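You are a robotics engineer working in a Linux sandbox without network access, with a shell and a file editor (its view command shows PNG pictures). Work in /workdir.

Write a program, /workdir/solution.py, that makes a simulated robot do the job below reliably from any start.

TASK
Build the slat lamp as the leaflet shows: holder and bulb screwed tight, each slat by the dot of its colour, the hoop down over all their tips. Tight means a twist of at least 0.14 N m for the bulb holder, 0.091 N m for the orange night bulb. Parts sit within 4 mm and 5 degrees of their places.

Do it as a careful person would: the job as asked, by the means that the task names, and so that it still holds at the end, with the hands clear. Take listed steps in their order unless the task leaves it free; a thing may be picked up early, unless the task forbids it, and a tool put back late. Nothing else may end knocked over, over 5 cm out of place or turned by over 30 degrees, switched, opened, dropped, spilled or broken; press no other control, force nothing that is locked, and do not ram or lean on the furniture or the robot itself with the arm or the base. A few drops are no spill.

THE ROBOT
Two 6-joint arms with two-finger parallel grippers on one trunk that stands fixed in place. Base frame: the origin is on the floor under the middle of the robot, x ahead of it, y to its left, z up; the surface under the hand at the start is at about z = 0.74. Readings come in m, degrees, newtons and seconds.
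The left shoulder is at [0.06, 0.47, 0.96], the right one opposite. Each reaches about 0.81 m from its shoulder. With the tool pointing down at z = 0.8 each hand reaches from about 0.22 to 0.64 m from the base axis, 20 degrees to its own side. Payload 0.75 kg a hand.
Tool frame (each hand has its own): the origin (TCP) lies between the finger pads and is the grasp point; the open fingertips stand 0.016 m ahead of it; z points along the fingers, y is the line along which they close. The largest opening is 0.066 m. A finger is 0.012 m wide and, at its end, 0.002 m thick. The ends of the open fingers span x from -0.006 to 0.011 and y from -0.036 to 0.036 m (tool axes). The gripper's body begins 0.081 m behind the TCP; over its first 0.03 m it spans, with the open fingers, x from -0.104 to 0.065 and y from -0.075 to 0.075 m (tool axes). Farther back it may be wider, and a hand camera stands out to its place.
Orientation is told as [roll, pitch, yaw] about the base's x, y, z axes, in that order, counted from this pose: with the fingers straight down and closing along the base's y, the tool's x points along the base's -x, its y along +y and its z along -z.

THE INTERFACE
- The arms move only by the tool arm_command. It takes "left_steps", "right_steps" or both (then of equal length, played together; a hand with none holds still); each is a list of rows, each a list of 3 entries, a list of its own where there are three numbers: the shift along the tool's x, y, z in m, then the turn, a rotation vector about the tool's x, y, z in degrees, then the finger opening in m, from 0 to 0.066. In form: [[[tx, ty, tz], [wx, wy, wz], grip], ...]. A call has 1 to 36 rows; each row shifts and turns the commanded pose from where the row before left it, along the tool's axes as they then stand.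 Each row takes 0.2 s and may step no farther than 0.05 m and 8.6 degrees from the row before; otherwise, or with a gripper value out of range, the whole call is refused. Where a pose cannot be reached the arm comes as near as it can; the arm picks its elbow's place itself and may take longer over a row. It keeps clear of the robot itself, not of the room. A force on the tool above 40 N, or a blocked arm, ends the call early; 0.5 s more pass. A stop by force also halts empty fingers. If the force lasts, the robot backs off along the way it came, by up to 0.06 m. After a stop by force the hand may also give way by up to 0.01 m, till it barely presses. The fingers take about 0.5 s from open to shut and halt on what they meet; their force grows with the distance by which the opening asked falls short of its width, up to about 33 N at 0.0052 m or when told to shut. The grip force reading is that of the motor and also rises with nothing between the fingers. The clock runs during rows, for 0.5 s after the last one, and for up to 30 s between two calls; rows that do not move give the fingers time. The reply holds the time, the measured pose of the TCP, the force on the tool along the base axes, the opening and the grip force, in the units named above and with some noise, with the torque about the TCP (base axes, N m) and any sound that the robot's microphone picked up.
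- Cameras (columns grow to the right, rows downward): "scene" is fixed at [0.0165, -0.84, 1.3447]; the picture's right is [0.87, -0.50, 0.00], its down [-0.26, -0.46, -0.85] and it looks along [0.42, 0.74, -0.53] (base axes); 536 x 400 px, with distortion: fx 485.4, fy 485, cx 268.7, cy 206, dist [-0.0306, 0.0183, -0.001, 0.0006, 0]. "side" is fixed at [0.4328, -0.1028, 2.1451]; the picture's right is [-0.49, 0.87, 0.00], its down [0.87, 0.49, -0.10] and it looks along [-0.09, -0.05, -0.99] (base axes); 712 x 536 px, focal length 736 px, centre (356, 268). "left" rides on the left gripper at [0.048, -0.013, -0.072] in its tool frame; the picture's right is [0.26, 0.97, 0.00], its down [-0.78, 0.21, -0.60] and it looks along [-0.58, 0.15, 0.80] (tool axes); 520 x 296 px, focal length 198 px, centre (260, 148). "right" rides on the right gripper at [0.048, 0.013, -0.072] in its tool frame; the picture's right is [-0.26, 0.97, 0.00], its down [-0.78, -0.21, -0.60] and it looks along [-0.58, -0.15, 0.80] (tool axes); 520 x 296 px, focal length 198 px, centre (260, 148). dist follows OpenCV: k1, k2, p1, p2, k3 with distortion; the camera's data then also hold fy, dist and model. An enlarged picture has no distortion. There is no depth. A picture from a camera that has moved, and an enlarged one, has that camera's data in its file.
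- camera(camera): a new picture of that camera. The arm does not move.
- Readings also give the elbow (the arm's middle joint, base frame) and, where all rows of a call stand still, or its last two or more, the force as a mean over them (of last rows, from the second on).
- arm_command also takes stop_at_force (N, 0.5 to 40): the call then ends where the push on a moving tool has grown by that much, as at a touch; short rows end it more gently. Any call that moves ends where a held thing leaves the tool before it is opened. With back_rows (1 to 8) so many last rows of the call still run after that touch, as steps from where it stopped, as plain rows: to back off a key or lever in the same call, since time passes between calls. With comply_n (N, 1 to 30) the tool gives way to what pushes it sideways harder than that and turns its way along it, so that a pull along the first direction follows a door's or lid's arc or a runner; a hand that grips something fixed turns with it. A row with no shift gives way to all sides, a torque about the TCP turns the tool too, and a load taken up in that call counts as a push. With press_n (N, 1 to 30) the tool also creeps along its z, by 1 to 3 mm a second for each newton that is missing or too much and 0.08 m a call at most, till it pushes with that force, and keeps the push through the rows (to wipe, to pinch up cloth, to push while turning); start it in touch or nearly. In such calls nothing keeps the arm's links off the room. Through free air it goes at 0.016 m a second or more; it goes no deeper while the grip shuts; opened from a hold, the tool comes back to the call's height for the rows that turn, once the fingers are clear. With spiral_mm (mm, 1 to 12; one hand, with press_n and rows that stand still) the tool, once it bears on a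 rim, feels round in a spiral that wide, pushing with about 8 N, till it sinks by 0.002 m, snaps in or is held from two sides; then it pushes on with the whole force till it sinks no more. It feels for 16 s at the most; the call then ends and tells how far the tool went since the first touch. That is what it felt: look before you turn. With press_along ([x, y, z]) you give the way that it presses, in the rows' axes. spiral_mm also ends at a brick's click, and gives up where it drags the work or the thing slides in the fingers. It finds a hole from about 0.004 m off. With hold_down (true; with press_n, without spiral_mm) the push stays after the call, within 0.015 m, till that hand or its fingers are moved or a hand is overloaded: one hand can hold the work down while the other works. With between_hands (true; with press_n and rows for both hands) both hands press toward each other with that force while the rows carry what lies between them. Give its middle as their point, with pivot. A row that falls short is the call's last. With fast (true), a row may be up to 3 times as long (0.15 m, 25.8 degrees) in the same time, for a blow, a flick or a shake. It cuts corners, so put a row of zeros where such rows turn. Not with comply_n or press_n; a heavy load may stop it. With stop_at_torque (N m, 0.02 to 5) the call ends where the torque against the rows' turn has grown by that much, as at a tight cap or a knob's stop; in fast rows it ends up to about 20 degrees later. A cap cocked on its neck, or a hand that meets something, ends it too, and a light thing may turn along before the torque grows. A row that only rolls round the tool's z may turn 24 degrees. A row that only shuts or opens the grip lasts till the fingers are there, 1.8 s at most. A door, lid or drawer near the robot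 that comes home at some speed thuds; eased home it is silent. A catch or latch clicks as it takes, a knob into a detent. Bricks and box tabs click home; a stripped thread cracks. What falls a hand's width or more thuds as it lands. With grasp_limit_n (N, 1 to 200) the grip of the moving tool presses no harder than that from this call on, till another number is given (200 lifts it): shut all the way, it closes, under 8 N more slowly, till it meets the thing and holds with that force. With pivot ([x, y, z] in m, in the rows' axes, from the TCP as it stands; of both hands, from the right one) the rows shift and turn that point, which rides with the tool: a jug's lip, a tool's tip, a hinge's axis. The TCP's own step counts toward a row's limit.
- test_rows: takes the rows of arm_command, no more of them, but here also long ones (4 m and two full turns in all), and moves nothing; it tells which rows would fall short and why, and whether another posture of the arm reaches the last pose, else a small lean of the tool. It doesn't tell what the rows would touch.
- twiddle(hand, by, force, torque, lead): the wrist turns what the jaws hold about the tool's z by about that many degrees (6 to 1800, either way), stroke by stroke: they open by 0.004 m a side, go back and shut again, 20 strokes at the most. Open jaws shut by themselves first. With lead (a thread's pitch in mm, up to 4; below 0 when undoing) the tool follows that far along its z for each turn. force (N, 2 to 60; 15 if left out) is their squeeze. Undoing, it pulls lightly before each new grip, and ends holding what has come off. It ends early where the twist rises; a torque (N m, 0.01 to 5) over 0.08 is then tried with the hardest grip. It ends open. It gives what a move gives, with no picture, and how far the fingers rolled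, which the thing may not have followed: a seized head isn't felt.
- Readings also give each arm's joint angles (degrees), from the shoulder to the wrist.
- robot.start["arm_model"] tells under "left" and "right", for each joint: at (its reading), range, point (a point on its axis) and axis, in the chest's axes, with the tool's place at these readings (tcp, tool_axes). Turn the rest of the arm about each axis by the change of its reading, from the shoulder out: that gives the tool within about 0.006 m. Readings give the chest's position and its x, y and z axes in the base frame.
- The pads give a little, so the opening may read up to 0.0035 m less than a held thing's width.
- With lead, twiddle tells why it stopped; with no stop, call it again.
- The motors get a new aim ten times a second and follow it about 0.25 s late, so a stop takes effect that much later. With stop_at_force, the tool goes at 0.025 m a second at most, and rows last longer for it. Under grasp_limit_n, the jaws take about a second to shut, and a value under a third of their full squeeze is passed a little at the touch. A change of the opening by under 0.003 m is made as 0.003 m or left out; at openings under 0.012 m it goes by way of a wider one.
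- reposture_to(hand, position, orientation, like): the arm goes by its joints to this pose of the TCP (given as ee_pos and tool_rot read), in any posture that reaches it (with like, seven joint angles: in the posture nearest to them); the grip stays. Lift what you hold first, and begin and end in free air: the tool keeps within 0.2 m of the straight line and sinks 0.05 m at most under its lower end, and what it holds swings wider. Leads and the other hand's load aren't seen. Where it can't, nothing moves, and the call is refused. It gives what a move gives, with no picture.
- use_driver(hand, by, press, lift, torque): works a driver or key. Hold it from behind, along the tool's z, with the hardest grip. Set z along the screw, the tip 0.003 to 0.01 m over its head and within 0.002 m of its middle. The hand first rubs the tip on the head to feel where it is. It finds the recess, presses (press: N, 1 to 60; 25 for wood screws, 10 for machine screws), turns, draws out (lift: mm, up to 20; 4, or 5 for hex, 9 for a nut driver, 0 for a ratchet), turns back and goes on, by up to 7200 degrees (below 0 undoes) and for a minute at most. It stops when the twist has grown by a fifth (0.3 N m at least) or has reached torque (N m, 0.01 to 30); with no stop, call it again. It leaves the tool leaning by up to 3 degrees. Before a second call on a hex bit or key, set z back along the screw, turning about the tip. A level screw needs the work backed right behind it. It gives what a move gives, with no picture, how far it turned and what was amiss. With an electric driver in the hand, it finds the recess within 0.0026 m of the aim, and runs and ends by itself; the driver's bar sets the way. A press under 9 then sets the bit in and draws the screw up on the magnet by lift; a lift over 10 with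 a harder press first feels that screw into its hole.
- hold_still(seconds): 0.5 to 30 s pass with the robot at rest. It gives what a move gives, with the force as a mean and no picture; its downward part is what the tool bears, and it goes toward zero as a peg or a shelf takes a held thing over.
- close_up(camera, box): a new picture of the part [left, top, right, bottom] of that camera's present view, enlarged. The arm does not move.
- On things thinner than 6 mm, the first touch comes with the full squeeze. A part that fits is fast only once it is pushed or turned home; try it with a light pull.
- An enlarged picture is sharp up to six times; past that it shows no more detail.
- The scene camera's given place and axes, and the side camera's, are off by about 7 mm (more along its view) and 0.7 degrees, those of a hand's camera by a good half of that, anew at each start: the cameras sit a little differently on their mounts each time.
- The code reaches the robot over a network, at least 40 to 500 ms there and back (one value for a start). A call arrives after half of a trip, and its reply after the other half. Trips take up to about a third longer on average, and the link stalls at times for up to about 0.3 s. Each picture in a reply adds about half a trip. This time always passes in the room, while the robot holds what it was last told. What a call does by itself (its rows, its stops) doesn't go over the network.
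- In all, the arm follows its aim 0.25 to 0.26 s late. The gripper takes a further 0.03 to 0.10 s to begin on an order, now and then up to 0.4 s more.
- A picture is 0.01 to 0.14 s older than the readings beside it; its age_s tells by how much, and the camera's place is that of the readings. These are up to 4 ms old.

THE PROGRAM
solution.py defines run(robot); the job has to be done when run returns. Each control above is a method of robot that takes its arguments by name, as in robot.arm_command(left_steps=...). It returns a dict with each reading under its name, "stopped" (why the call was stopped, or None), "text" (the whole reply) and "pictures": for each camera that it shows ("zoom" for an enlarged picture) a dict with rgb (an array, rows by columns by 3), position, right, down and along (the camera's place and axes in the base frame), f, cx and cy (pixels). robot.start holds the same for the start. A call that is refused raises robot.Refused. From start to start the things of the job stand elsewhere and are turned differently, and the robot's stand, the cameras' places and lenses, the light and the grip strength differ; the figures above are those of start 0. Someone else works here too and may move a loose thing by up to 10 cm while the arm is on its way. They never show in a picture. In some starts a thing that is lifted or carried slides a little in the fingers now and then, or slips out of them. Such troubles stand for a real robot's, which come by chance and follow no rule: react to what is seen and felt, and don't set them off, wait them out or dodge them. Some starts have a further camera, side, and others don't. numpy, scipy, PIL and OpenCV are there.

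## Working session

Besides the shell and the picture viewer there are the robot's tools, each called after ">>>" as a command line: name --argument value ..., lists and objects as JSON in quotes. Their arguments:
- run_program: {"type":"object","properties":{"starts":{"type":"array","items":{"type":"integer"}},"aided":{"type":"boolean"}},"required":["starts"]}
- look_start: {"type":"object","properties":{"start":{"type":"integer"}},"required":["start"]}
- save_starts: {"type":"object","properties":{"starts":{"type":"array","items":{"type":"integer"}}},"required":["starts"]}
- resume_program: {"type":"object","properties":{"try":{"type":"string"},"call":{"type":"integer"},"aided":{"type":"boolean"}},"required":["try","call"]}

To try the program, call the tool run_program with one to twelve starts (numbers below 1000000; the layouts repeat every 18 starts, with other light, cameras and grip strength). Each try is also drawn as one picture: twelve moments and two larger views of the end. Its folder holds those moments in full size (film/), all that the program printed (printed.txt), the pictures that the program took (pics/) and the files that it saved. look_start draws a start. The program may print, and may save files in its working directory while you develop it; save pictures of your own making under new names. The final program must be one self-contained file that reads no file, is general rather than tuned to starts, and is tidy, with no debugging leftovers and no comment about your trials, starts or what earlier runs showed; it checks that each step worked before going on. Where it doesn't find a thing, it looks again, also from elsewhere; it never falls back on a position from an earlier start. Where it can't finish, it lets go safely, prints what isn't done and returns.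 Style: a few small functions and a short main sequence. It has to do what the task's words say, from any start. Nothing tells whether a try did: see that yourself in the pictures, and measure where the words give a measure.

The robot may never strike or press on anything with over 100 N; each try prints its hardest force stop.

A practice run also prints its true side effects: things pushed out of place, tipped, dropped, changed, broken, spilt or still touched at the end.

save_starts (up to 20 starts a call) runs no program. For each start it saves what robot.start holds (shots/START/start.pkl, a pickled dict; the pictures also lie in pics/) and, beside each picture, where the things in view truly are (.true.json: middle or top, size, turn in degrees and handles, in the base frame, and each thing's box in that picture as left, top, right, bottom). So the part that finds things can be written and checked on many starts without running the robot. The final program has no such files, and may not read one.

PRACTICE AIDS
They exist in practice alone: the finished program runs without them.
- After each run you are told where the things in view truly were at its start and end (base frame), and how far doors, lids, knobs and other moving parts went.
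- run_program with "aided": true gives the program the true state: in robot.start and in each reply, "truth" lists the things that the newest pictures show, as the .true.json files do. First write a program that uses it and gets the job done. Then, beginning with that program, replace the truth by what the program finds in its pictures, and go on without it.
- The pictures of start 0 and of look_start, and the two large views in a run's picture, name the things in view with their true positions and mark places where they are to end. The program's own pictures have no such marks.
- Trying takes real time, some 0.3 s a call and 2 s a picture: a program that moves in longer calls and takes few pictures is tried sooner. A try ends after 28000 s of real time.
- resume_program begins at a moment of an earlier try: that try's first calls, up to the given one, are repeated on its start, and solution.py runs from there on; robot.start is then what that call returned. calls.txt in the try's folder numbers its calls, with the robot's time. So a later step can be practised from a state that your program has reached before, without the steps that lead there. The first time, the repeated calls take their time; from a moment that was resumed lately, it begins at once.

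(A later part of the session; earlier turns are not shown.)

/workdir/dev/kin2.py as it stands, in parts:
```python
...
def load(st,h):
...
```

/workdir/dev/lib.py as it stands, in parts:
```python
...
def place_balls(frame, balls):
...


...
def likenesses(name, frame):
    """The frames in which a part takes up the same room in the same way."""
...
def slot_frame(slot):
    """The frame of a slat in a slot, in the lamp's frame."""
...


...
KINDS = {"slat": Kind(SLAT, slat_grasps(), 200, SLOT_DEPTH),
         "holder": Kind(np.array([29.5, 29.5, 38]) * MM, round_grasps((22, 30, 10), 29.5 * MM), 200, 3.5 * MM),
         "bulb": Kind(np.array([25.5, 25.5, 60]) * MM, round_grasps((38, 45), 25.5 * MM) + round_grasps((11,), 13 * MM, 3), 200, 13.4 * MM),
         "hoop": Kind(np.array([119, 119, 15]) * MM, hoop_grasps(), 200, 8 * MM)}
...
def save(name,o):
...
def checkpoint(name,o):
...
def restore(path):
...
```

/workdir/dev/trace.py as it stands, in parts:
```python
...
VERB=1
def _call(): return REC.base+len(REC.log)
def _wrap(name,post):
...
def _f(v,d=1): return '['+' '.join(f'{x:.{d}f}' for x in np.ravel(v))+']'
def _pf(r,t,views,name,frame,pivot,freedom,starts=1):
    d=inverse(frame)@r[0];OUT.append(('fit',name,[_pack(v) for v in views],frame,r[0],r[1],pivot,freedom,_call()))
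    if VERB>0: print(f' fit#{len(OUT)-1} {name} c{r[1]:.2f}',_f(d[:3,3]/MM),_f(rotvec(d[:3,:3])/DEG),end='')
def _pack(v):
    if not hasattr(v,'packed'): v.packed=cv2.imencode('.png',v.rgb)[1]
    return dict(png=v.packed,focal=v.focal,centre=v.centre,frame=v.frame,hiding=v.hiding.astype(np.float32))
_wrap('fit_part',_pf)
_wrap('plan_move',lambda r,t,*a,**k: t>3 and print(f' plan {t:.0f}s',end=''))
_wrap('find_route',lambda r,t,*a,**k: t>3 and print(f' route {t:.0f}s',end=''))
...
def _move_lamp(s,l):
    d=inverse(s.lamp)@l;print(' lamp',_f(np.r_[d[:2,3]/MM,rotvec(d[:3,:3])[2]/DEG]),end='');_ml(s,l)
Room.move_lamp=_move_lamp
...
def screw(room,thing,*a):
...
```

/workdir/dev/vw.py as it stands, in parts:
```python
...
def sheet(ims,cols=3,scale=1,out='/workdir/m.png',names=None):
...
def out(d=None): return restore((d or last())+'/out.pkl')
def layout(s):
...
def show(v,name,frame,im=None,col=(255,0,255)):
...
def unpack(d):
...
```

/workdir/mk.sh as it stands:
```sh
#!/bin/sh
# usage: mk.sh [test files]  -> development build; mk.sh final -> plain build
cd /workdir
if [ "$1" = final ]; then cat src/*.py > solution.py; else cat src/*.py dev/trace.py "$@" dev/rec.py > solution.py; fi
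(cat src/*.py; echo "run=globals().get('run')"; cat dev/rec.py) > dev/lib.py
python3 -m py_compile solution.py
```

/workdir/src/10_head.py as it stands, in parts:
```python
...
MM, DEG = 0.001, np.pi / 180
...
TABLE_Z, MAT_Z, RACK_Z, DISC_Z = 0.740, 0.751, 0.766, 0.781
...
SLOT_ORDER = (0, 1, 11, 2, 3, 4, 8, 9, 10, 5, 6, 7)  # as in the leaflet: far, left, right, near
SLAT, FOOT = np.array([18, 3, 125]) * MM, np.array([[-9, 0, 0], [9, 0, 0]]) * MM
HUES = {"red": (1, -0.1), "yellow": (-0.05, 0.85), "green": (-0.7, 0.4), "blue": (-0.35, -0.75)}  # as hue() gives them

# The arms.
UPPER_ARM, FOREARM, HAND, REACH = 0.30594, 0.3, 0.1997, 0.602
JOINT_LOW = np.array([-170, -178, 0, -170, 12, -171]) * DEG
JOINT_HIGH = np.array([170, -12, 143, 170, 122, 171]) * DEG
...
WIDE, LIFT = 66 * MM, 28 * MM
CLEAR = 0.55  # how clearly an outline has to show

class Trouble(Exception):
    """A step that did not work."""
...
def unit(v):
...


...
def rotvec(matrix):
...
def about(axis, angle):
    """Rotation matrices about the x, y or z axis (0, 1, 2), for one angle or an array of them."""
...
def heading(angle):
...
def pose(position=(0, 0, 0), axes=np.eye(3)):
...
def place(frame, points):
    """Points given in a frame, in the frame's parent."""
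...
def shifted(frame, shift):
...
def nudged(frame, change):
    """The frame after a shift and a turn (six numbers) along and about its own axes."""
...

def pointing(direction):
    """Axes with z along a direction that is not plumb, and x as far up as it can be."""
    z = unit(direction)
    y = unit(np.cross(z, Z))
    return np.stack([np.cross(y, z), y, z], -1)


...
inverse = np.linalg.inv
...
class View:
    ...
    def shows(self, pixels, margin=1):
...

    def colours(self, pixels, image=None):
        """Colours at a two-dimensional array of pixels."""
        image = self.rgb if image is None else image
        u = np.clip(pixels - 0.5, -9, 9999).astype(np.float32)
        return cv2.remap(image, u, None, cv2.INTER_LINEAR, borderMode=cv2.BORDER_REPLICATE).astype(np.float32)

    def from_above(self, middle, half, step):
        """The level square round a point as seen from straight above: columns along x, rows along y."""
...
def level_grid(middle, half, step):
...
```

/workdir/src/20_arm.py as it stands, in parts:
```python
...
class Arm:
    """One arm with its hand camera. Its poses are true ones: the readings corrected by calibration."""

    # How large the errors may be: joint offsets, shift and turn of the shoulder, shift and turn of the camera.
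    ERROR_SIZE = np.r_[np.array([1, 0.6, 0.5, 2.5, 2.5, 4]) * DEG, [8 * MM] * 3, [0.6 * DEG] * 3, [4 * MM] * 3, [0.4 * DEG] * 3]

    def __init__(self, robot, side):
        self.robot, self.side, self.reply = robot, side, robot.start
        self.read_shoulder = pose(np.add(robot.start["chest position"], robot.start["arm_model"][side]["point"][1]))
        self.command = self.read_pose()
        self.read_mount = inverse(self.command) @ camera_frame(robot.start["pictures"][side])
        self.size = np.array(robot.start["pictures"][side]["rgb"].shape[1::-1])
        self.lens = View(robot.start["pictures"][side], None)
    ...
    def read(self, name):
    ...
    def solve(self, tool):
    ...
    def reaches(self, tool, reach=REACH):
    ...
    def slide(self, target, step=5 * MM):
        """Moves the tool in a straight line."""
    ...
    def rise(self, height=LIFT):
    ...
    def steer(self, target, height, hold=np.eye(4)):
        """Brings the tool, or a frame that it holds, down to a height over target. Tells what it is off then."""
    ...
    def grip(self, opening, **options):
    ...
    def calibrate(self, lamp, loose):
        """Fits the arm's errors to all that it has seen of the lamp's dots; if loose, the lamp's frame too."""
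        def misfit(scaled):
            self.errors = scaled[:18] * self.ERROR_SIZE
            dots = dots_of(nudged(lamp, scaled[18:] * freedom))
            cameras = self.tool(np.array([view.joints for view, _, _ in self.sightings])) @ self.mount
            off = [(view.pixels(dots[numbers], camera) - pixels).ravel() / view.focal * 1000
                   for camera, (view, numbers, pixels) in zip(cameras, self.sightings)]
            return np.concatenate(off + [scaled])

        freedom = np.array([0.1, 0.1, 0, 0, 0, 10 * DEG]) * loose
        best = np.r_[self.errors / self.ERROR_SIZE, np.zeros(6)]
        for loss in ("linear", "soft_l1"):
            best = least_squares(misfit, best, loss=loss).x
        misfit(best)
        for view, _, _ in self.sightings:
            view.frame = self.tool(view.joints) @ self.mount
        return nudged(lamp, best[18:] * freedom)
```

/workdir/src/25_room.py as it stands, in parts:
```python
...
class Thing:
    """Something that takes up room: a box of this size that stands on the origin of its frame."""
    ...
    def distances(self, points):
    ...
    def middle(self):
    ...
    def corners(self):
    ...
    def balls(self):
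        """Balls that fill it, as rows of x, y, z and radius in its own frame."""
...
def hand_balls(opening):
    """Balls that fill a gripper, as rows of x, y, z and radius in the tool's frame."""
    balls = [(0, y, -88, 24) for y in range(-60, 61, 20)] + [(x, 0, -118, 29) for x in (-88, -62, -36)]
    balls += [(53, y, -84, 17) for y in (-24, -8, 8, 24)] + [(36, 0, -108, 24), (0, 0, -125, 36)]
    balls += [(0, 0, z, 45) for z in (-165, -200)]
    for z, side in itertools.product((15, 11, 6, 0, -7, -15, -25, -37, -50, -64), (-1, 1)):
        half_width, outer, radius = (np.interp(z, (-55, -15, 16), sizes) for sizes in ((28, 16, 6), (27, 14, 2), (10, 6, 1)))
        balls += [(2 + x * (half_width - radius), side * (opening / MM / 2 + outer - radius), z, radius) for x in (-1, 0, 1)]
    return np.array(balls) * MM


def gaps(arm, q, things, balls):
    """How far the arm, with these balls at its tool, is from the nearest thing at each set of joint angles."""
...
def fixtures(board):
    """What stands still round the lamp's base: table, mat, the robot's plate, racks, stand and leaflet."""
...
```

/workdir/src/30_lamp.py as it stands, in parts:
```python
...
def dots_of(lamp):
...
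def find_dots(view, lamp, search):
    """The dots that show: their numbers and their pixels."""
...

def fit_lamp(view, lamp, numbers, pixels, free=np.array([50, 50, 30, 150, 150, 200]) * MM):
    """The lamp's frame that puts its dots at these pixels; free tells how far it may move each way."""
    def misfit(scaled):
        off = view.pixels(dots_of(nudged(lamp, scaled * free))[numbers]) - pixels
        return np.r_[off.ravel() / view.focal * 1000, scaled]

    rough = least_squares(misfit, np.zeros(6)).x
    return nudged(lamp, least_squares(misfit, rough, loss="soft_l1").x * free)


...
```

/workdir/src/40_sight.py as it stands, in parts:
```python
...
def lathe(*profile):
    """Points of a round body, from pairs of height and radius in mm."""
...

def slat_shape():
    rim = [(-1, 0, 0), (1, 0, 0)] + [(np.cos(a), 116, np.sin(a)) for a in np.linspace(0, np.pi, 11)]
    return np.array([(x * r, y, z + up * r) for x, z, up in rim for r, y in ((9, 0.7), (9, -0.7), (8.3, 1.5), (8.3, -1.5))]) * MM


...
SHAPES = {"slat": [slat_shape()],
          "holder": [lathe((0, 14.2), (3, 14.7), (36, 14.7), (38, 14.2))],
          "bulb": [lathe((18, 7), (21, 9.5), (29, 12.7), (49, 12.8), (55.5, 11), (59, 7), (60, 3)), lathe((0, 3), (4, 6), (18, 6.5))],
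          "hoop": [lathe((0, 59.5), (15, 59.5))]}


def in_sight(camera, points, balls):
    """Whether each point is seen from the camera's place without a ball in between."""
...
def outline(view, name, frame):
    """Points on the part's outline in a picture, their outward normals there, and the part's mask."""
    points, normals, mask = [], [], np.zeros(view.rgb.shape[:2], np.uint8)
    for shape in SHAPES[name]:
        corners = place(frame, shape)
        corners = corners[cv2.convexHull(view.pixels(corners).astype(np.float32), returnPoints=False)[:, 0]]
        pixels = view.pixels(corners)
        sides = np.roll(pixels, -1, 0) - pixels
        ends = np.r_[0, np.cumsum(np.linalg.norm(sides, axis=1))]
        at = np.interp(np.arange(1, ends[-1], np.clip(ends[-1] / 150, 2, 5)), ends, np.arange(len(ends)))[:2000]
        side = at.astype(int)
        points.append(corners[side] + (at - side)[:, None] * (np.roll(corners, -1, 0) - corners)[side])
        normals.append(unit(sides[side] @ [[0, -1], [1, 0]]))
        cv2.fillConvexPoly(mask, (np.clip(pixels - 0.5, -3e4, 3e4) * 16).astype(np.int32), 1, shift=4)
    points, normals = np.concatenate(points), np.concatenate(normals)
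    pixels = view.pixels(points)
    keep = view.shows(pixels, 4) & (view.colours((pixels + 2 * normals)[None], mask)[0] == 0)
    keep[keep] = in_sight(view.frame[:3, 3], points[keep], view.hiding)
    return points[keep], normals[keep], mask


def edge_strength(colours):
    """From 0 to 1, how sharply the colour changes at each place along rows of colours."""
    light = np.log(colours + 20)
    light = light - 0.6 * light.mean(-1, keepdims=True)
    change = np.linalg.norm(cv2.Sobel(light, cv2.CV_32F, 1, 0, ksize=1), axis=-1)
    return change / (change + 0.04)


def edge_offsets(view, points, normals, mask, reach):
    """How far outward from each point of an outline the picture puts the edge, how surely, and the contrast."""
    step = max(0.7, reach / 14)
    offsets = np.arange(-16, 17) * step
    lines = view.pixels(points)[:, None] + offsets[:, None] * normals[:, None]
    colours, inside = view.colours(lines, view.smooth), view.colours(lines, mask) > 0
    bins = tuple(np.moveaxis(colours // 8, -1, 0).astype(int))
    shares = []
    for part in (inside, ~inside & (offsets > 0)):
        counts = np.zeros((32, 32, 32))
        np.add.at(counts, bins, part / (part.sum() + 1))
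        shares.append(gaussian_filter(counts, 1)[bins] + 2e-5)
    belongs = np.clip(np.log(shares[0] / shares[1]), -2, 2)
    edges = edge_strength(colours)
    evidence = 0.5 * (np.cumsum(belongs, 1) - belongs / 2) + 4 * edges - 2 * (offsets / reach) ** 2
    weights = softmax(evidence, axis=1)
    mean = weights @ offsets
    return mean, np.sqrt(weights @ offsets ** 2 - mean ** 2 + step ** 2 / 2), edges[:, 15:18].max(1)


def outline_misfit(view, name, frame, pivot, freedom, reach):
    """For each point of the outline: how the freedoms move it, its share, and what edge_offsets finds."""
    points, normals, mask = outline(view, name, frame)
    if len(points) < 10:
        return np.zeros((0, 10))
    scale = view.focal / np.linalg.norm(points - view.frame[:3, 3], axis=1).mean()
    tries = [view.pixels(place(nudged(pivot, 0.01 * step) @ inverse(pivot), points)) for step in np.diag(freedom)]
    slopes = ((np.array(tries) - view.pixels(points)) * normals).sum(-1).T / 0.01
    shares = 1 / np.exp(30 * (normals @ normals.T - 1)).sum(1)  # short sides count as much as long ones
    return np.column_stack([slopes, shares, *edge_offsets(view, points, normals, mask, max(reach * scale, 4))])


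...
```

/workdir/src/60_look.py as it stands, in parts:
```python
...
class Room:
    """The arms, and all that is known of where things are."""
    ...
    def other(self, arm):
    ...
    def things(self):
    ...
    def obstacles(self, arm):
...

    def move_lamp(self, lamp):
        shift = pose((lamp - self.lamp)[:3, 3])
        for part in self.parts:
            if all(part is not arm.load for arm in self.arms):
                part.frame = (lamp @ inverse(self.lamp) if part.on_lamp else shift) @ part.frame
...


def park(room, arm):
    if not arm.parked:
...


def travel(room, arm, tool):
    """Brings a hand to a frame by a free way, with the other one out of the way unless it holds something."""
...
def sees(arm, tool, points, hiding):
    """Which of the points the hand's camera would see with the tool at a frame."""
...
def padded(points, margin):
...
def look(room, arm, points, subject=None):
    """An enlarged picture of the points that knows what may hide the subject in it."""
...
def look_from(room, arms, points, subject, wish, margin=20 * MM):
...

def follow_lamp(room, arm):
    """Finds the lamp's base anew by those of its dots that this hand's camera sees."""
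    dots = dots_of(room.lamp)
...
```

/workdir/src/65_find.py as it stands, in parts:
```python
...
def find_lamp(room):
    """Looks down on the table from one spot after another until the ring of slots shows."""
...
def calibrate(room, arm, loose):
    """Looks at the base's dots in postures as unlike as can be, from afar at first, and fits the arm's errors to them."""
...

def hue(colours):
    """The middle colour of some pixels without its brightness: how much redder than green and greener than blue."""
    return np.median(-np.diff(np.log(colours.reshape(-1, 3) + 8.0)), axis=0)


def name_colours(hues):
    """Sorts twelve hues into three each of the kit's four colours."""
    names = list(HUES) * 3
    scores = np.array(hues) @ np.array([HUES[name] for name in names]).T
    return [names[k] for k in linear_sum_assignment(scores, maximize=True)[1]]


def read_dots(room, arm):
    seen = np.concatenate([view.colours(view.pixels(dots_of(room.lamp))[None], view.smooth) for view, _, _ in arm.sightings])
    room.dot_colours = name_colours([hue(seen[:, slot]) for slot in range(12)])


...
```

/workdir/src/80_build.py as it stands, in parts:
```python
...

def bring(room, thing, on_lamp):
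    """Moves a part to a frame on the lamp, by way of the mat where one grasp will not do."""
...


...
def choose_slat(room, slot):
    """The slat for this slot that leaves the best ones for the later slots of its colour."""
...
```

```bash
cd /workdir && python3 - <<'E'
def sub(f,a,b,n=1):
    s=open(f).read();assert s.count(a)>=1,(f,a);open(f,'w').write(s.replace(a,b))
def between(f,a,b,new):
    s=open(f).read();i=s.index(a);j=s.index(b,i) if b else len(s);open(f,'w').write(s[:i]+new+s[j:])
h='src/10_head.py'
between(h,'HUES = {','\n\n# The arms','''SLAT_COLOURS = ("red", "yellow", "green", "blue")
HUES = {"red": (1, 0.5), "yellow": (0.3, 2.2), "green": (-0.55, 0.85), "blue": (-0.35, -0.2),  # as hue() gives them
        "cream": (0.07, 0.22), "orange": (0.36, 0.92), "brown": (0.35, 0.33)}''')
sub(h,'CLEAR = 0.55  # how clearly an outline has to show','CLEAR = 0.42  # how clearly a part has to show')
sub(h,'''    def colours(self, pixels, image=None):''','''    def sees(self, points, margin=1):
        return self.shows(self.pixels(points), margin) & in_sight(self.frame[:3, 3], points, self.hiding)

    def colours(self, pixels, image=None):''')
g='src/40_sight.py'
sub(g,'''def slat_shape():''','''def spiral(radius, low, high):
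    return (np.linspace(low, high, 24)[:, None] * Z + radius * heading(np.arange(24) * 105 * DEG)) * MM


def slat_shape():''')
sub(g,'''"hoop": [lathe((0, 59.5), (15, 59.5))]}
''','''"hoop": [lathe((0, 59.5), (15, 59.5))]}
# Points at which each part shows its colour.
PAINT = {"slat": spiral(0, 20, 115), "holder": spiral(11, 7, 31), "bulb": spiral(6, 36, 52), "hoop": spiral(48, 12, 12)}
''')
sub(g,'''    pixels = view.pixels(points)
    keep = view.shows(pixels, 4) & (view.colours((pixels + 2 * normals)[None], mask)[0] == 0)
    keep[keep] = in_sight(view.frame[:3, 3], points[keep], view.hiding)
''','''    keep = view.sees(points, 4) & (view.colours((view.pixels(points) + 2 * normals)[None], mask)[0] == 0)
''')
between(g,'def edge_strength','def edge_offsets','''def hue(colours):
    """Colours without their brightness: how much redder than green and how much greener than blue they are."""
    return -np.diff(np.log(colours + 8.0))


def colour_match(colours, name):
    return np.exp(-((hue(colours) - HUES[name]) ** 2).sum(-1) / (0.2 + 0.3 * np.linalg.norm(HUES[name])) ** 2)


def colour_change(colours, axis):
    """How the colour changes along an axis of a picture; mere shading counts for less."""
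    light = np.log(colours + 20)
    return 2 * np.gradient(light - 0.6 * light.mean(-1, keepdims=True), axis=axis)


''')
sub(g,'''    edges = edge_strength(colours)
''','''    edges = 1 - 0.04 / (np.linalg.norm(colour_change(colours, 1), axis=-1) + 0.04)
''')
sub(g,'''    return mean, np.sqrt(weights @ offsets ** 2 - mean ** 2 + step ** 2 / 2), edges[:, 15:18].max(1)''','''    return mean, np.sqrt(weights @ offsets ** 2 - mean ** 2 + step ** 2 / 2), edges[:, 15:18].max(1)''')
between(g,'def outline_misfit',None,'''def clearness(view, thing, frame):
    """From 0 to 1, how well a picture shows a part at a frame: its outline, on every side, and its colour."""
    points, normals, mask = outline(view, thing.name, frame)
    if len(points) < 20:
        return 0
    contrasts, sides = edge_offsets(view, points, normals, mask, 4)[2], np.exp(6 * (normals @ normals.T - 1))
    score = (contrasts.mean() + (sides @ contrasts / sides.sum(1)).min()) / 2
    colours = paint(view, thing.name, frame)
    if thing.colour and len(colours) > 3:
        light = np.log(colours.max(1) + 8)
        score *= min(1, 1.7 * np.mean(colour_match(colours, thing.colour) * (light > np.median(light) - 0.4)))
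    return score


def paint(view, name, frame):
    points = place(frame, PAINT[name])
    return view.colours(view.pixels(points)[None], view.smooth)[0, view.sees(points)]


def outline_misfit(view, name, frame, pivot, freedom, reach):
    """For each point of the outline: how the freedoms move it, its share, and where the edge is and how surely."""
    points, normals, mask = outline(view, name, frame)
    if len(points) < 10:
        return np.zeros((0, 9))
    scale = view.focal / np.linalg.norm(points - view.frame[:3, 3], axis=1).mean()
    tries = [view.pixels(place(nudged(pivot, 0.01 * step) @ inverse(pivot), points)) for step in np.diag(freedom)]
    slopes = ((np.array(tries) - view.pixels(points)) * normals).sum(-1).T / 0.01
    shares = 1 / np.exp(30 * (normals @ normals.T - 1)).sum(1)  # short sides count as much as long ones
    return np.column_stack([slopes, shares, *edge_offsets(view, points, normals, mask, max(reach * scale, 4))[:2]])


def fit_part(views, thing, pivot, freedom, starts):
    """Fits a part's outline to the pictures, moving it along and about the axes of pivot by about freedom.

    Tells how clearly it shows then, and if it does, the part keeps its new frame.
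    """
    best, on_pivot = (0, thing.frame), inverse(pivot) @ thing.frame
    for change in np.random.default_rng(0).normal(0, 1, (starts, 6)) * (np.arange(starts)[:, None] > 0):
        for reach in np.array([6, 6, 4, 3, 2, 1.5, 1, 0.6]) * MM:
            moved = nudged(pivot, change * freedom)
            table = np.concatenate([outline_misfit(view, thing.name, moved @ on_pivot, moved, freedom, reach) for view in views])
            slopes, (shares, offsets, spreads), step = table[:, :6], table[:, 6:].T, np.zeros(6)
            for loose in (6, 3, 2):
                weights = 3 * shares / (spreads ** 2 + ((offsets - slopes @ step) / loose) ** 2)
                step = np.linalg.solve(slopes.T * weights @ slopes + np.eye(6), slopes.T * weights @ offsets - change)
            change = change + step
        frame = nudged(pivot, change * freedom) @ on_pivot
        score = np.mean([clearness(view, thing, frame) for view in views]) - 0.002 * change @ change
        best = max(best, (score, frame), key=lambda fit: fit[0])
    if best[0] > CLEAR:
        thing.frame = best[1]
    return best[0]


def edge_field(image):
    """The strength of the edge at each pixel, times the cosine and the sine of twice its direction."""
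    across, down = (colour_change(cv2.GaussianBlur(image, (0, 0), 1), axis) for axis in (1, 0))
    change = np.sqrt((across ** 2 + down ** 2).sum(-1, keepdims=True))
    return np.dstack([(across ** 2 - down ** 2).sum(-1), 2 * (across * down).sum(-1)]) / (change + 1e-6) / (change + 0.02)


def scan(view, thing, frames, half):
    """Slides the look of a part at each of the frames over a level square; the best matches come first."""
    step, camera, level = 1.5 * MM, view.frame[:3, 3], place(frames[0], Z * thing.size / 2)
    pad, found = round(thing.size.max() / 2 / step) + 8, []
    top = view.from_above(level, half + pad * step, step)
    field = np.dstack([edge_field(top), colour_match(top, thing.colour)]).astype(np.float32)
    field *= view.shows(view.pixels(level_grid(level, half + pad * step, step)), 3)[..., None]

    def flat(points):
        on_level = camera + (points - camera) * (level[2] - camera[2]) / (points[:, 2:] - camera[2])
        return np.clip((on_level - level)[:, :2] / step + pad, 0, 2 * pad)

    for frame in frames:
        mask, painted = np.zeros((2 * pad + 1, 2 * pad + 1, 3), np.float32), np.zeros((2 * pad + 1,) * 2)
        for shape in SHAPES[thing.name]:
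            cv2.fillConvexPoly(mask, cv2.convexHull((16 * flat(place(frame, shape))).astype(np.int32)), (1, 1, 1), shift=4)
        np.add.at(painted, tuple(flat(place(frame, PAINT[thing.name])).round().astype(int).T[::-1]), 0.02)
        edges = edge_field(mask)
        match = cv2.matchTemplate(field, np.dstack([edges / np.linalg.norm(edges, axis=2).sum(), painted]).astype(np.float32), cv2.TM_CCORR)
        for j, i in np.argwhere((match == cv2.dilate(match, np.ones((15, 15)))) & (match > 0.6)):
            found.append((match[j, i], shifted(frame, np.r_[np.array([i, j]) - len(match) // 2, 0] * step)))
    return [frame for _, frame in sorted(found, key=lambda match: -match[0])]


''')
f='src/65_find.py'
between(f,'def hue(',None,'''def name_colours(samples):
    """Sorts twelve things, each given by some of its pixels, into three of each of the slats' colours."""
    names = SLAT_COLOURS * 3
    scores = np.array([np.median(hue(colours), axis=0) for colours in samples]) @ unit(np.array([HUES[name] for name in names])).T
    return [names[k] for k in linear_sum_assignment(scores, maximize=True)[1]]


def read_dots(room, arm):
    seen = [view.colours(view.pixels(dots_of(room.lamp))[None], view.smooth)[0] for view, _, _ in arm.sightings]
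    room.dot_colours = name_colours(np.swapaxes(seen, 0, 1))


def refit(thing, views, starts=1):
    """Corrects the frame of a thing at rest by its outline in pictures, and tells whether it is there."""
    if thing.name == "slat" and thing.frame[2, 2] > 0.95:
        pivot, freedom = thing.frame, sizes(1.5, 1.5, 0.3, 1.5, 0.7, 1)
    else:
        pivot, freedom = pose(thing.middle), sizes(4, 4, 0.5, 0.5, 0.5, 6)
    return fit_part(views, thing, pivot, freedom, starts) > CLEAR


def find_slats(room):
    """Sees each of the slats in the two racks, and its colour."""
    room.parts = [Thing("slat", room.board @ pose([x, y, MAT_Z - DISC_Z], about(2, np.pi / 2)), SLAT)
                  for x in np.arange(6) * 0.046 - 0.127 for y in (-0.155, 0.155)]
    seen = {}
    for bearing, side in itertools.product((225, 135, 250, 110, 200, 160), (0, 1)):
        if unseen := [slat for slat in room.parts[side::2] if slat not in seen]:
            way = unit(heading(bearing * DEG) + 0.8 * Z)
            points = np.array([place(slat.frame, Z * z) for slat in unseen for z in (0.03, 0.08, 0.13)])
            view = look_from(room, room.arms, points, None, lambda ways: -8 * ways @ way)
            for slat in unseen:
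                view.hiding = room.hiding(slat)
                if len(paint(view, "slat", slat.frame)) > 12 and refit(slat, [view], 3):
                    seen[slat] = paint(view, "slat", slat.frame)
    if len(seen) < 12:
        raise Trouble("not all the slats stand in the racks")
    for slat, colour in zip(seen, name_colours(seen.values())):
        slat.colour = colour


def resting(thing, spot, count=24):
    """Frames in which a thing can rest on a spot."""
    if thing.name == "hoop":
        return pose(spot)[None]
    lying = pointing(heading(np.arange(count) * 2 * np.pi / count)) @ about(2, np.pi / 2 * (thing.name == "slat"))
    return pose(spot + Z * thing.size.min() / 2, lying) @ pose(-Z * thing.size / 2)


def suspects(room, thing, view, spot, half):
    """Frames at which a picture seems to show the thing, the clearest first."""
    frames = resting(thing, spot, 48 if thing.name == "slat" else 24)
    if thing.name == "holder":
        frames = np.r_[frames[:12], [pose(spot - 4 * MM * Z)]]
    found, middles = [], []
    for frame in scan(view, thing, frames, half):
        trial = Thing(thing.name, frame, thing.size, thing.colour)
        if len(middles) < 8 and sum(np.linalg.norm(trial.middle - middle) < 25 * MM for middle in middles) < 2:
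            middles.append(trial.middle)
            way = trial.middle - view.frame[:3, 3]
            trial.frame = shifted(frame, way / way[2] * (room.ground(trial.middle) - trial.corners[:, 2].min()))
            if len(paint(view, thing.name, trial.frame)) > 12:
                found.append((fit_part([view], trial, pose(trial.middle), sizes(3, 3, 2, 1, 1, 8), 2), trial.frame))
    return [frame for score, frame in sorted(found, key=lambda fit: -fit[0]) if score > CLEAR]


def socket_evidence(view, frame):
    """Above zero if the picture puts the holder's wide socket at its frame's far end and the narrow hole at the near one."""
    evidence = 0
    for end, height in ((1, 38), (-1, 0)):
        facing = end * frame[:3, 2] @ unit(view.frame[:3, 3] - place(frame, height * MM * Z))
        inner, outer = (np.median(view.colours(view.pixels(place(frame, lathe((height, r))))[None])) for r in (6.5, 12))
        evidence += end * max(facing - 0.2, 0) * (0.7 - inner / outer)
    return evidence


def examine(room, thing):
    """Looks at a thing closely from two sides, corrects its frame, and tells whether it is there."""
    along = thing.frame[:3, 2] if abs(thing.frame[2, 2]) < 0.7 else Y
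    aside = np.cross(along, Z) * (0.3 if thing.name == "holder" else 2)
    views = []
    for way in (unit(along + aside) + Z, Z - unit(along + aside)):
        views.append(look_from(room, room.arms, thing.corners, thing, lambda ways: -8 * ways @ unit(way), 18 * MM))
    if fit_part(views, thing, pose(thing.middle), sizes(3, 3, 4, 4, 4, 5), 8) < CLEAR:
        return False
    if thing.name == "holder" and sum(socket_evidence(view, thing.frame) for view in views) < 0:
        thing.frame = thing.frame @ pose(Z * thing.size, about(1, np.pi))
    return True


def locate(room, thing):
    """Searches the table for a loose thing, outward from where it was thought to be."""
    start, half = thing.middle, 0.14
    unseen = np.array(list(itertools.product(np.arange(0.24, 0.72, 0.02), np.arange(-0.86, 0.7, 0.02), [MAT_Z])))
    unseen = unseen[np.linalg.norm(unseen - start, axis=1).argsort()]
    for _ in range(24):
        near = unseen[np.linalg.norm(unseen - unseen[0], axis=1) < 0.09]
        view = look_from(room, room.arms, near[::3], thing, lambda ways: -8 * ways[:, 2], 35 * MM)
        for thing.frame in suspects(room, thing, view, near.mean(0), half)[:2]:
            if examine(room, thing):
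                return
        seen = view.sees(padded(unseen[1:], 25 * MM)).reshape(-1, 6).all(1)
        unseen = unseen[1:][~seen | (abs(unseen[1:] - near.mean(0)).max(1) > half)]
    raise Trouble(f"the {thing.colour} {thing.name} is nowhere to be seen")


def find_part(room, name, colour, x, y):
    """Finds one of the parts that lie loose, beginning the search at a spot beside the base."""
    room.parts.append(Thing(name, room.board @ pose([x, y, MAT_Z - DISC_Z]), KINDS[name].size, colour))
    locate(room, room.parts[-1])
    return room.parts[-1]


''')
sub(h,'''def pointing(direction):''','''def sizes(*six):
    """Three shifts in mm and three turns in degrees."""
    return np.array(six) * np.repeat([MM, DEG], 3)


def pointing(direction):''')
sub('src/20_arm.py','[8 * MM] * 3, [0.6 * DEG] * 3, [4 * MM] * 3, [0.4 * DEG] * 3]','sizes(8, 8, 8, 0.6, 0.6, 0.6), sizes(4, 4, 4, 0.4, 0.4, 0.4)]')
sub('src/20_arm.py','np.array([0.1, 0.1, 0, 0, 0, 10 * DEG]) * loose','sizes(100, 100, 0, 0, 0, 10) * loose')
sub('src/25_room.py','(np.interp(z, (-55, -15, 16), sizes) for sizes in','(np.interp(z, (-55, -15, 16), along) for along in')
sub('src/30_lamp.py','free=np.array([50, 50, 30, 150, 150, 200]) * MM','free=sizes(50, 50, 30, 9, 9, 12)')
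l='src/60_look.py'
between(l,'    def move_lamp','def park','''    def ground(self, point):
        """The height of what a thing would lie on at this point."""
        tops = [thing.corners[:, 2].max() for thing in fixtures(self.board) if thing.distances(np.r_[point[:2], thing.middle[2]]) < 0]
        return max(top for top in tops if top < DISC_Z + 5 * MM)

    def move_lamp(self, lamp):
        shift = pose((lamp - self.lamp)[:3, 3] * [1, 1, 0])
        for part in self.parts:
            if all(part is not arm.load for arm in self.arms):
                part.frame = (lamp @ inverse(self.lamp) if part.on_lamp else shift) @ part.frame
        self.lamp, self.board = lamp, shift @ self.board


''')
between(l,'def follow_lamp',None,'''def see_lamp(room, arm):
    """The frame of the lamp's base by those of its dots that this hand's camera sees from where it is."""
    dots = dots_of(room.lamp)
    shown = sees(arm, arm.tool(), dots, room.hiding(None))
    if shown.sum() >= 3:
        view = arm.look(padded(dots[shown], 12 * MM))
        numbers, pixels = find_dots(view, room.lamp, 5 * MM)
        if len(numbers) >= 3:
            level = pose(np.r_[room.lamp[:2, 3], DISC_Z], about(2, rotvec(room.lamp[:3, :3])[2]))
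            return fit_lamp(view, level, numbers, pixels, sizes(3, 3, 2, 0.4, 0.4, 1))
    return room.lamp


''')
E
cat > src/70_handle.py <<'E'
# ---------------------------------------------------------------- taking and putting

def take(room, thing, move):
    """Grips a thing and lifts it, after a last look at it."""
    arm, thing.frame = move.arm, move.source
    arm.opening = move.grasp.opening
    travel(room, arm, shifted(thing.frame @ move.grasp.tool, LIFT * Z))
    if not refit(thing, [look(room, arm, padded(thing.corners, 8 * MM), thing)], 4):
        raise Trouble(f"the {thing.name} is not where it was")
    tool = thing.frame @ move.grasp.tool
    arm.slide(shifted(tool, (LIFT - 6 * MM) * Z))
    for height in (12 * MM, 5 * MM, 0):
        if arm.steer(tool, height)[2] > 3 * MM:
            raise Trouble(f"the fingers met something over the {thing.name}")
    if abs(arm.grip(0, grasp_limit_n=KINDS[thing.name].force) + 1.2 * MM - move.grasp.width) > 1.6 * MM:
        raise Trouble(f"the fingers missed the {thing.name}")
    off = inverse(arm.tool()) @ tool
    arm.load, arm.hold = thing, pose(off[:3, 3] * [1, 0, 1]) @ inverse(move.grasp.tool)
    arm.opening, thing.on_lamp = 0, False
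    arm.rise()


def measure_load(room, arm, watched):
    """Finds how the thing sits in the fingers: with this hand's camera, or if watched with the other's."""
    thing, watcher = arm.load, room.other(arm)
    if watched:
        across = arm.tool()[:3, 1]
        points = np.r_[place(thing.frame, FOOT), [thing.middle]]
        view = look_from(room, [watcher], points, thing, lambda ways: 4 * (1 - abs(ways @ across)))
        view.frame = room.lamp @ inverse(see_lamp(room, watcher)) @ view.frame
        park(room, watcher)
    else:
        view = look(room, arm, padded(thing.corners[::2] if thing.name == "slat" else thing.corners, 12 * MM), thing)
    seen = fit_part([view], thing, arm.tool() @ pose(np.array([3, 0, 9]) * MM), sizes(1.5, 0.4, 1.5, 0.6, 2.5, 0.6), 8) > CLEAR
    arm.hold = inverse(arm.tool()) @ thing.frame
    return seen


def staging(room, arm, target):
    """Where to wait with the load beside its target, and whether the hand's own camera sees enough of it there."""
    sideways = np.array([0, 20, -20, 35, -35]) * MM
    frames = shifted(target, LIFT * Z + sideways[:, None] * target[:3, 1])
    tools = frames @ inverse(arm.hold)
    hiding = room.hiding(arm.load, [room.other(arm)])
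    seen = np.array([arm.load.name != "slat" or sees(arm, tool, place(frame, FOOT), hiding).all() for tool, frame in zip(tools, frames)])
    room_left = np.minimum(gaps(arm, arm.solve(tools), room.obstacles(arm), arm.balls()), 11 * MM)
    best = np.argmax(room_left + 5 * MM * seen - abs(sideways) / 50 - ~arm.reaches(tools))
    return tools[best], seen[best]


def lower(arm, target, entry):
    """Lowers the load into its place by small steps, and tells whether it went all the way."""
    arm.slide(shifted(target, LIFT * Z) @ inverse(arm.hold))
    for height in np.array([7, 4, 3, 2.5, 2, 1.5, 1.5, 1.5, 1.5]) * MM:
        miss = arm.steer(target, entry + height, arm.hold)
        if miss[2] + height < 3 * MM and np.linalg.norm(miss[:2]) < 0.5 * MM:
            break
    for height in np.linspace(entry, -MM, int(entry / (5 * MM)) + 2)[1:]:
        if all(arm.steer(target, height, arm.hold)[2] > 1.8 * MM for _ in range(2)):
            break
    return (arm.load.frame - target)[2, 3] < 1.6 * MM + entry / 5


def put(room, move, entry):
    """Sets the load down at the move's target and lets go, once it has gone all the way there."""
    arm, thing, on_lamp = move.arm, move.arm.load, inverse(room.lamp) @ move.target
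    for attempt in range(6):
        tool, seen = staging(room, arm, room.lamp @ on_lamp)
        travel(room, arm, tool)
        if entry:
            room.move_lamp(see_lamp(room, arm))
        measure_load(room, arm, watched=not seen or attempt % 3 == 2)
        if lower(arm, room.lamp @ on_lamp, entry):
            arm.grip(move.grasp.opening)
            arm.load, thing.frame = None, room.lamp @ on_lamp
            arm.rise()
            return
        arm.rise(LIFT + move.target[2, 3] - thing.frame[2, 3])
    raise Trouble(f"the {thing.name} does not go into its place")


E
python3 - <<'E'
def sub(f,a,b,n=1):
    s=open(f).read();assert s.count(a)>=1,(f,a);open(f,'w').write(s.replace(a,b))
sub('/workdir/src/80_build.py','    follow_lamp(room, arm)\n','    room.move_lamp(see_lamp(room, arm))\n')
t='/workdir/dev/trace.py'
s=open(t).read()
i=s.index('def _pf(');j=s.index('def _pack')
s=s[:i]+'''_fit=fit_part
def fit_part(views,thing,pivot,freedom,starts):
    f0=thing.frame;r=_fit(views,thing,pivot,freedom,starts);d=inverse(f0)@thing.frame
    if starts!=2 or r>CLEAR: OUT.append(('fit',thing.name,[_pack(v) for v in views],f0,thing.frame,r,pivot,freedom,_call(),thing.colour))
    if VERB>0 and starts>3: print(f' #{len(OUT)-1} c{r:.2f}',_f(np.r_[d[:3,3]/MM,rotvec(d[:3,:3])/DEG]),end='')
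    return r
'''+s[j:]
s=s.replace("_wrap('fit_part',_pf)\n","")
s=s.replace("_f(np.r_[d[:2,3]/MM,rotvec(d[:3,:3])[2]/DEG])","_f(np.r_[d[:3,3]/MM,rotvec(d[:3,:3])/DEG])")
s+='''
_se=socket_evidence
def socket_evidence(v,f):
    r=_se(v,f);print(f' ev{r:.2f}',end='');return r
_loc=locate
def locate(room,thing):
    print(f'\\n@{_call()} locate {thing.name}',end='');_loc(room,thing);print(' ->',_f((thing.middle-room.board[:3,3])/MM,0),_f(thing.frame[:3,2],2),end='')
'''
open(t,'w').write(s)
E
cat > dev/t.py <<'E'
def run(robot):
    room=Room(robot)
    for arm in room.arms: arm.rise(5*MM)
    first=find_lamp(room)
    for arm in (first,room.other(first)): calibrate(room,arm,arm is first)
    read_dots(room,first);find_slats(room)
    print(_f(room.lamp[:3,3]/MM),''.join(c[0] for c in room.dot_colours),''.join(p.colour[0] for p in room.parts),_call())
    H,B,O=find_part(room,'holder','cream',-.04,-.31),find_part(room,'bulb','orange',.04,-.31),find_part(room,'hoop','brown',0,.3)
    checkpoint('found',room)
    bring(room,H,pose(6.5*MM*Z));screw(room,H,0,.14,20);checkpoint('holder',room)
    bring(room,B,pose(24.6*MM*Z));screw(room,B,.021,.091,14);checkpoint('bulb',room)
    for slot in SLOT_ORDER:
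        bring(room,choose_slat(room,slot),slot_frame(slot));save(f'ck_slat{slot}',room)
    for arm in room.arms: park(room,arm)
    checkpoint('slats',room)
E
./mk.sh dev/t.py && cat > dev/q.py <<'E'
from vw import *
import time
TN={'holder':('bulb holder','cream'),'bulb':('orange night bulb','orange'),'hoop':('grooved hoop','brown')}
for s in (109,110,111,113,114,117,119,124):
    d=f'/workdir/runs/026_start{s}';O=[o for o in out(d) if o[0]=='tile'];room=restore(d+'/ck_cal.pkl');Rb,T=layout(s%18);off=room.lamp[:3,3]-np.r_[T['slotted lamp base']['centre'][:2],DISC_Z];line=str(s);t0=time.time()
    for name in TN:
        c=np.array(T[TN[name][0]]['centre'])+off;th=Thing(name,np.eye(4),KINDS[name].size,TN[name][1]);line+=' '+name
        for o in O:
            v=unpack(o[2])
            for f in suspects(room,th,v,np.r_[o[1][:2],MAT_Z],.14)[:2]:
                e=np.linalg.norm(place(f,Z*th.size/2)-c);line+=f' {clearness(v,th,f):.2f}'+('' if e<.008 else f'!{e*1e3:.0f}')
    print(line,'%.0fs'%(time.time()-t0))
E
cd dev; python3 q.py
```

```text
109 holder 0.64!175 0.45!486 0.45!587 bulb 0.77!26 0.75 0.74 0.74 0.69 0.69 0.50!534 0.49!533 0.47!868 0.43!865 hoop 0.79 0.72 0.63 7s
110 holder 0.59 0.59 0.68 0.68 0.70 0.70 0.68!686 0.58!722 bulb 0.73 0.72 0.83 0.83 0.57!418 0.48!418 0.59!763 hoop 0.72 0.73 6s
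111 holder 0.61 0.59 0.74 0.74 bulb 0.44!203 0.74 0.74 hoop 0.77 0.79 0.78 7s
113 holder 0.61 0.60 0.71 0.61!71 0.71 0.71 0.64 0.64 0.44!695 0.47!683 0.45!677 0.46!717 0.45!717 bulb 0.53!480 0.51!479 hoop 0.81 0.79 7s
114 holder 0.43!363 0.51!8 0.51!8 bulb 0.57 0.55 0.68 0.67 0.69 0.67 0.83!8 0.83!9 hoop 0.75 0.63 8s
117 holder 0.69!9 0.69!9 0.45!109 0.52!326 0.52!619 bulb 0.67!9 0.67!9 0.48!13 0.45!14 0.46!937 hoop 0.81 0.79 0.59!8 7s
119 holder 0.69 0.69 0.72 0.71 0.53!688 0.48!645 bulb 0.72 0.72 0.71 0.71 0.65 0.65 0.70 0.70 0.55!954 0.46!950 hoop 0.74 0.76 8s
124 holder 0.64 0.64 0.71 0.71 0.54!761 0.51!762 bulb 0.74 0.74 0.74 0.74 0.56!386 0.46!377 0.52!741 0.43!737 hoop 0.79 0.75 7s
```

```bash
cd /workdir && cat > dev/q.py <<'E'
from vw import *
def crop(v,name,f,lab):
    im=show(v,name,f);u=v.pixels(place(f,Z*KINDS[name].size/2));im=cv2.getRectSubPix(im,(120,120),(float(u[0]),float(u[1])));cv2.putText(im,lab,(2,115),0,.45,(255,0,0));return im
TN={'holder':('bulb holder','cream'),'bulb':('orange night bulb','orange')};ims=[]
for s in (109,110,111,113,114,117,119,124):
    d=f'/workdir/runs/026_start{s}';O=[o for o in out(d) if o[0]=='tile'];room=restore(d+'/ck_cal.pkl');Rb,T=layout(s%18);off=room.lamp[:3,3]-np.r_[T['slotted lamp base']['centre'][:2],DISC_Z]
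    for name in TN:
        c=np.array(T[TN[name][0]]['centre'])+off;th=Thing(name,np.eye(4),KINDS[name].size,TN[name][1])
        for o in O:
            v=unpack(o[2])
            for f in suspects(room,th,v,np.r_[o[1][:2],MAT_Z],.14)[:2]:
                e=np.linalg.norm(place(f,Z*th.size/2)-c)
                if e>.012: ims.append(crop(v,name,f,f'{s} {clearness(v,th,f):.2f}'))
            if (s,name) in((109,'holder'),(113,'bulb')) and v.shows(v.pixels(c)): ims.append(cv2.getRectSubPix(v.rgb,(120,120),tuple(map(float,v.pixels(c)))))
sheet(ims,11)
E
cd dev; rm -f ../m.png; python3 q.py
```

```text
(no output)
```

View /workdir/m.png

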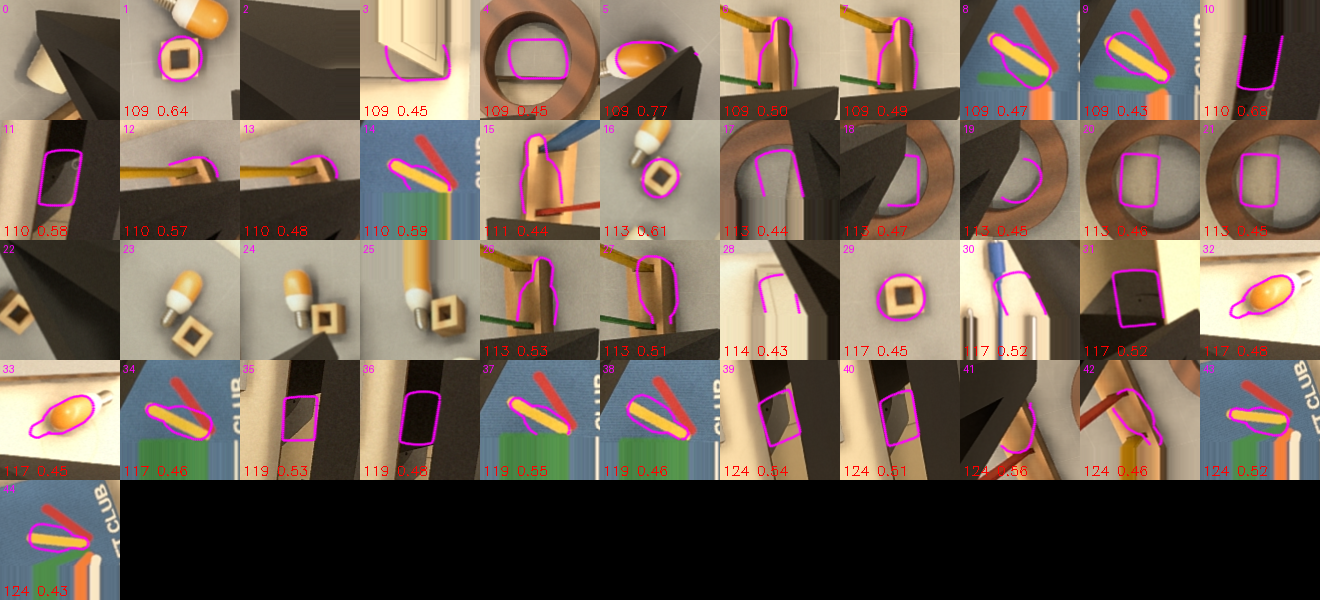

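```bash
cd /workdir && python3 - <<'E'
def sub(f,a,b,n=1):
    s=open(f).read();assert s.count(a)>=1,(f,a);open(f,'w').write(s.replace(a,b))
sub('src/40_sight.py','''    return np.exp(-((hue(colours) - HUES[name]) ** 2).sum(-1) / (0.2 + 0.3 * np.linalg.norm(HUES[name])) ** 2)''','''    off = np.linalg.norm(hue(colours) - HUES[name], axis=-1) / (0.2 + 0.3 * np.linalg.norm(HUES[name]))
    return np.exp(-off ** 2) * (colours.max(-1) > (100 if name in ("cream", "orange") else 30))''')
sub('src/10_head.py','"orange": (0.36, 0.92)','"orange": (0.32, 0.85)')
sub('src/60_look.py','''        return max(top for top in tops if top < DISC_Z + 5 * MM)
''','''        return max(top for top in tops if top < DISC_Z + 5 * MM)

    def gap(self, thing, frame):
        """How far a thing at this frame would be from all else but the table and the mat."""
        balls = place_balls(frame, thing.balls)
        return min((other.distances(balls[:, :3]) - balls[:, 3]).min() for other in self.things()
                   if other is not thing and other.name not in ("table", "mat"))
''')
sub('src/60_look.py','''        tops = [thing.corners[:, 2].max() for thing in fixtures(self.board) if thing.distances(np.r_[point[:2], thing.middle[2]]) < 0]
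        return max(top for top in tops if top < DISC_Z + 5 * MM)
''','''        return max(thing.corners[:, 2].max() for thing in fixtures(self.board)
                   if thing.name in ("table", "mat", "disc") and thing.distances(np.r_[point[:2], thing.middle[2]]) < 0)
''')
sub('src/65_find.py','''            if len(paint(view, thing.name, trial.frame)) > 12:''','''            if len(paint(view, thing.name, trial.frame)) > 12 and (thing.name == "slat" or room.gap(thing, trial.frame) > -12 * MM):''')
s=open('src/80_build.py').read();i=s.index('    if thing.name == "hoop":');j=s.index('def bring')
s=s[:i]+'''    frames = np.concatenate([resting(thing, spot, 12) for spot in spots])
    if thing.name == "hoop":
        frames = np.concatenate([likenesses("hoop", frame)[::2] for frame in frames])
    return np.array([frame for frame in frames if room.gap(thing, frame) > 8 * MM])


'''+s[j:]
open('src/80_build.py','w').write(s)
E
./mk.sh dev/t.py; cat > dev/q.py <<'E'
from vw import *
s=113;d=f'/workdir/runs/026_start{s}';O=[o for o in out(d) if o[0]=='tile'];room=restore(d+'/ck_cal.pkl');Rb,T=layout(s%18);off=room.lamp[:3,3]-np.r_[T['slotted lamp base']['centre'][:2],DISC_Z]
c=np.array(T['orange night bulb']['centre'])+off;th=Thing('bulb',np.eye(4),KINDS['bulb'].size,'orange')
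for o in O[:4]:
    v=unpack(o[2])
    for f in resting(th,c-Z*.0127,2*2):
        p=paint(v,'bulb',f)
        if len(p) and hue(p)[:,1].mean()>.4: print(np.median(p,0),np.median(hue(p),0),len(p))
    print([(np.linalg.norm(place(f,Z*th.size/2)-c).round(3),round(clearness(v,th,f),2)) for f in suspects(room,th,v,np.r_[o[1][:2],MAT_Z],.14)])
E
cd dev; python3 q.py
```

```text
[]
[234.  208.5 138. ] [0.11 0.4 ] 24
[(np.float64(0.002), np.float64(0.51)), (np.float64(0.002), np.float64(0.51))]
[226.5 186.5 113. ] [0.2  0.49] 24
[]
[223. 180. 102.] [0.21 0.56] 21
[]
```

```bash
cd /workdir && python3 - <<'E'
def sub(f,a,b,n=1):
    s=open(f).read();assert s.count(a)>=1,(f,a);open(f,'w').write(s.replace(a,b))
sub('src/40_sight.py','''    off = np.linalg.norm(hue(colours) - HUES[name], axis=-1) / (0.2 + 0.3 * np.linalg.norm(HUES[name]))
''','''    """From 0 to 1, how like the named colour these are, allowing for light that makes it paler or deeper."""
    seen, known = hue(colours), np.array(HUES[name])
    depth = np.clip(seen @ known / (known @ known), 0.55, 1.3)
    off = np.linalg.norm(seen - depth[..., None] * known, axis=-1) / (0.16 + 0.12 * np.linalg.norm(known))
''')
sub('src/10_head.py','"orange": (0.32, 0.85)','"orange": (0.36, 0.9)')
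E
./mk.sh dev/t.py; cat > dev/q.py <<'E'
from vw import *
import time
TN={'holder':('bulb holder','cream'),'bulb':('orange night bulb','orange'),'hoop':('grooved hoop','brown')}
for s in (109,110,111,113,114,117,119,124):
    d=f'/workdir/runs/026_start{s}';O=[o for o in out(d) if o[0]=='tile'];room=restore(d+'/ck_cal.pkl');Rb,T=layout(s%18);off=room.lamp[:3,3]-np.r_[T['slotted lamp base']['centre'][:2],DISC_Z];line=str(s);t0=time.time()
    for name in TN:
        c=np.array(T[TN[name][0]]['centre'])+off;th=Thing(name,np.eye(4),KINDS[name].size,TN[name][1]);line+=' '+name
        for o in O:
            v=unpack(o[2])
            for f in suspects(room,th,v,np.r_[o[1][:2],MAT_Z],.14)[:1]:
                e=np.linalg.norm(place(f,Z*th.size/2)-c);line+=f' {clearness(v,th,f):.2f}'+('' if e<.01 else f'!{e*1e3:.0f}')
    print(line,'%.0fs'%(time.time()-t0))
E
cd dev; python3 q.py
```

```text
109 holder 0.45!587 bulb 0.77!25 0.74 0.69 0.51!746 0.48!667 0.44!750 hoop 0.79 0.72 0.63 10s
110 holder 0.59 0.68 0.70 bulb 0.73 0.83 0.55!763 hoop 0.72 0.73 8s
111 holder 0.61 0.74 bulb 0.46!185 0.74 0.60!397 0.47!565 0.49!626 0.48!610 hoop 0.77 0.79 0.78 11s
113 holder 0.61 0.71 0.71 0.64 0.44!695 0.50!684 0.46!717 bulb 0.71 0.51!626 0.51!688 hoop 0.81 0.79 9s
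114 holder 0.51 bulb 0.58 0.68 0.69 0.83 0.46!752 0.44!715 0.43!957 hoop 0.75 0.63 10s
117 holder 0.69 0.52!326 bulb 0.68 0.68 0.44!942 0.47!921 hoop 0.81 0.79 0.59 10s
119 holder 0.69 0.72 bulb 0.72 0.71 0.66 0.70 0.45!683 0.53!732 hoop 0.74 0.76 9s
124 holder 0.64 0.70 bulb 0.74 0.74 0.42!206 0.47!741 hoop 0.79 0.75 8s
```

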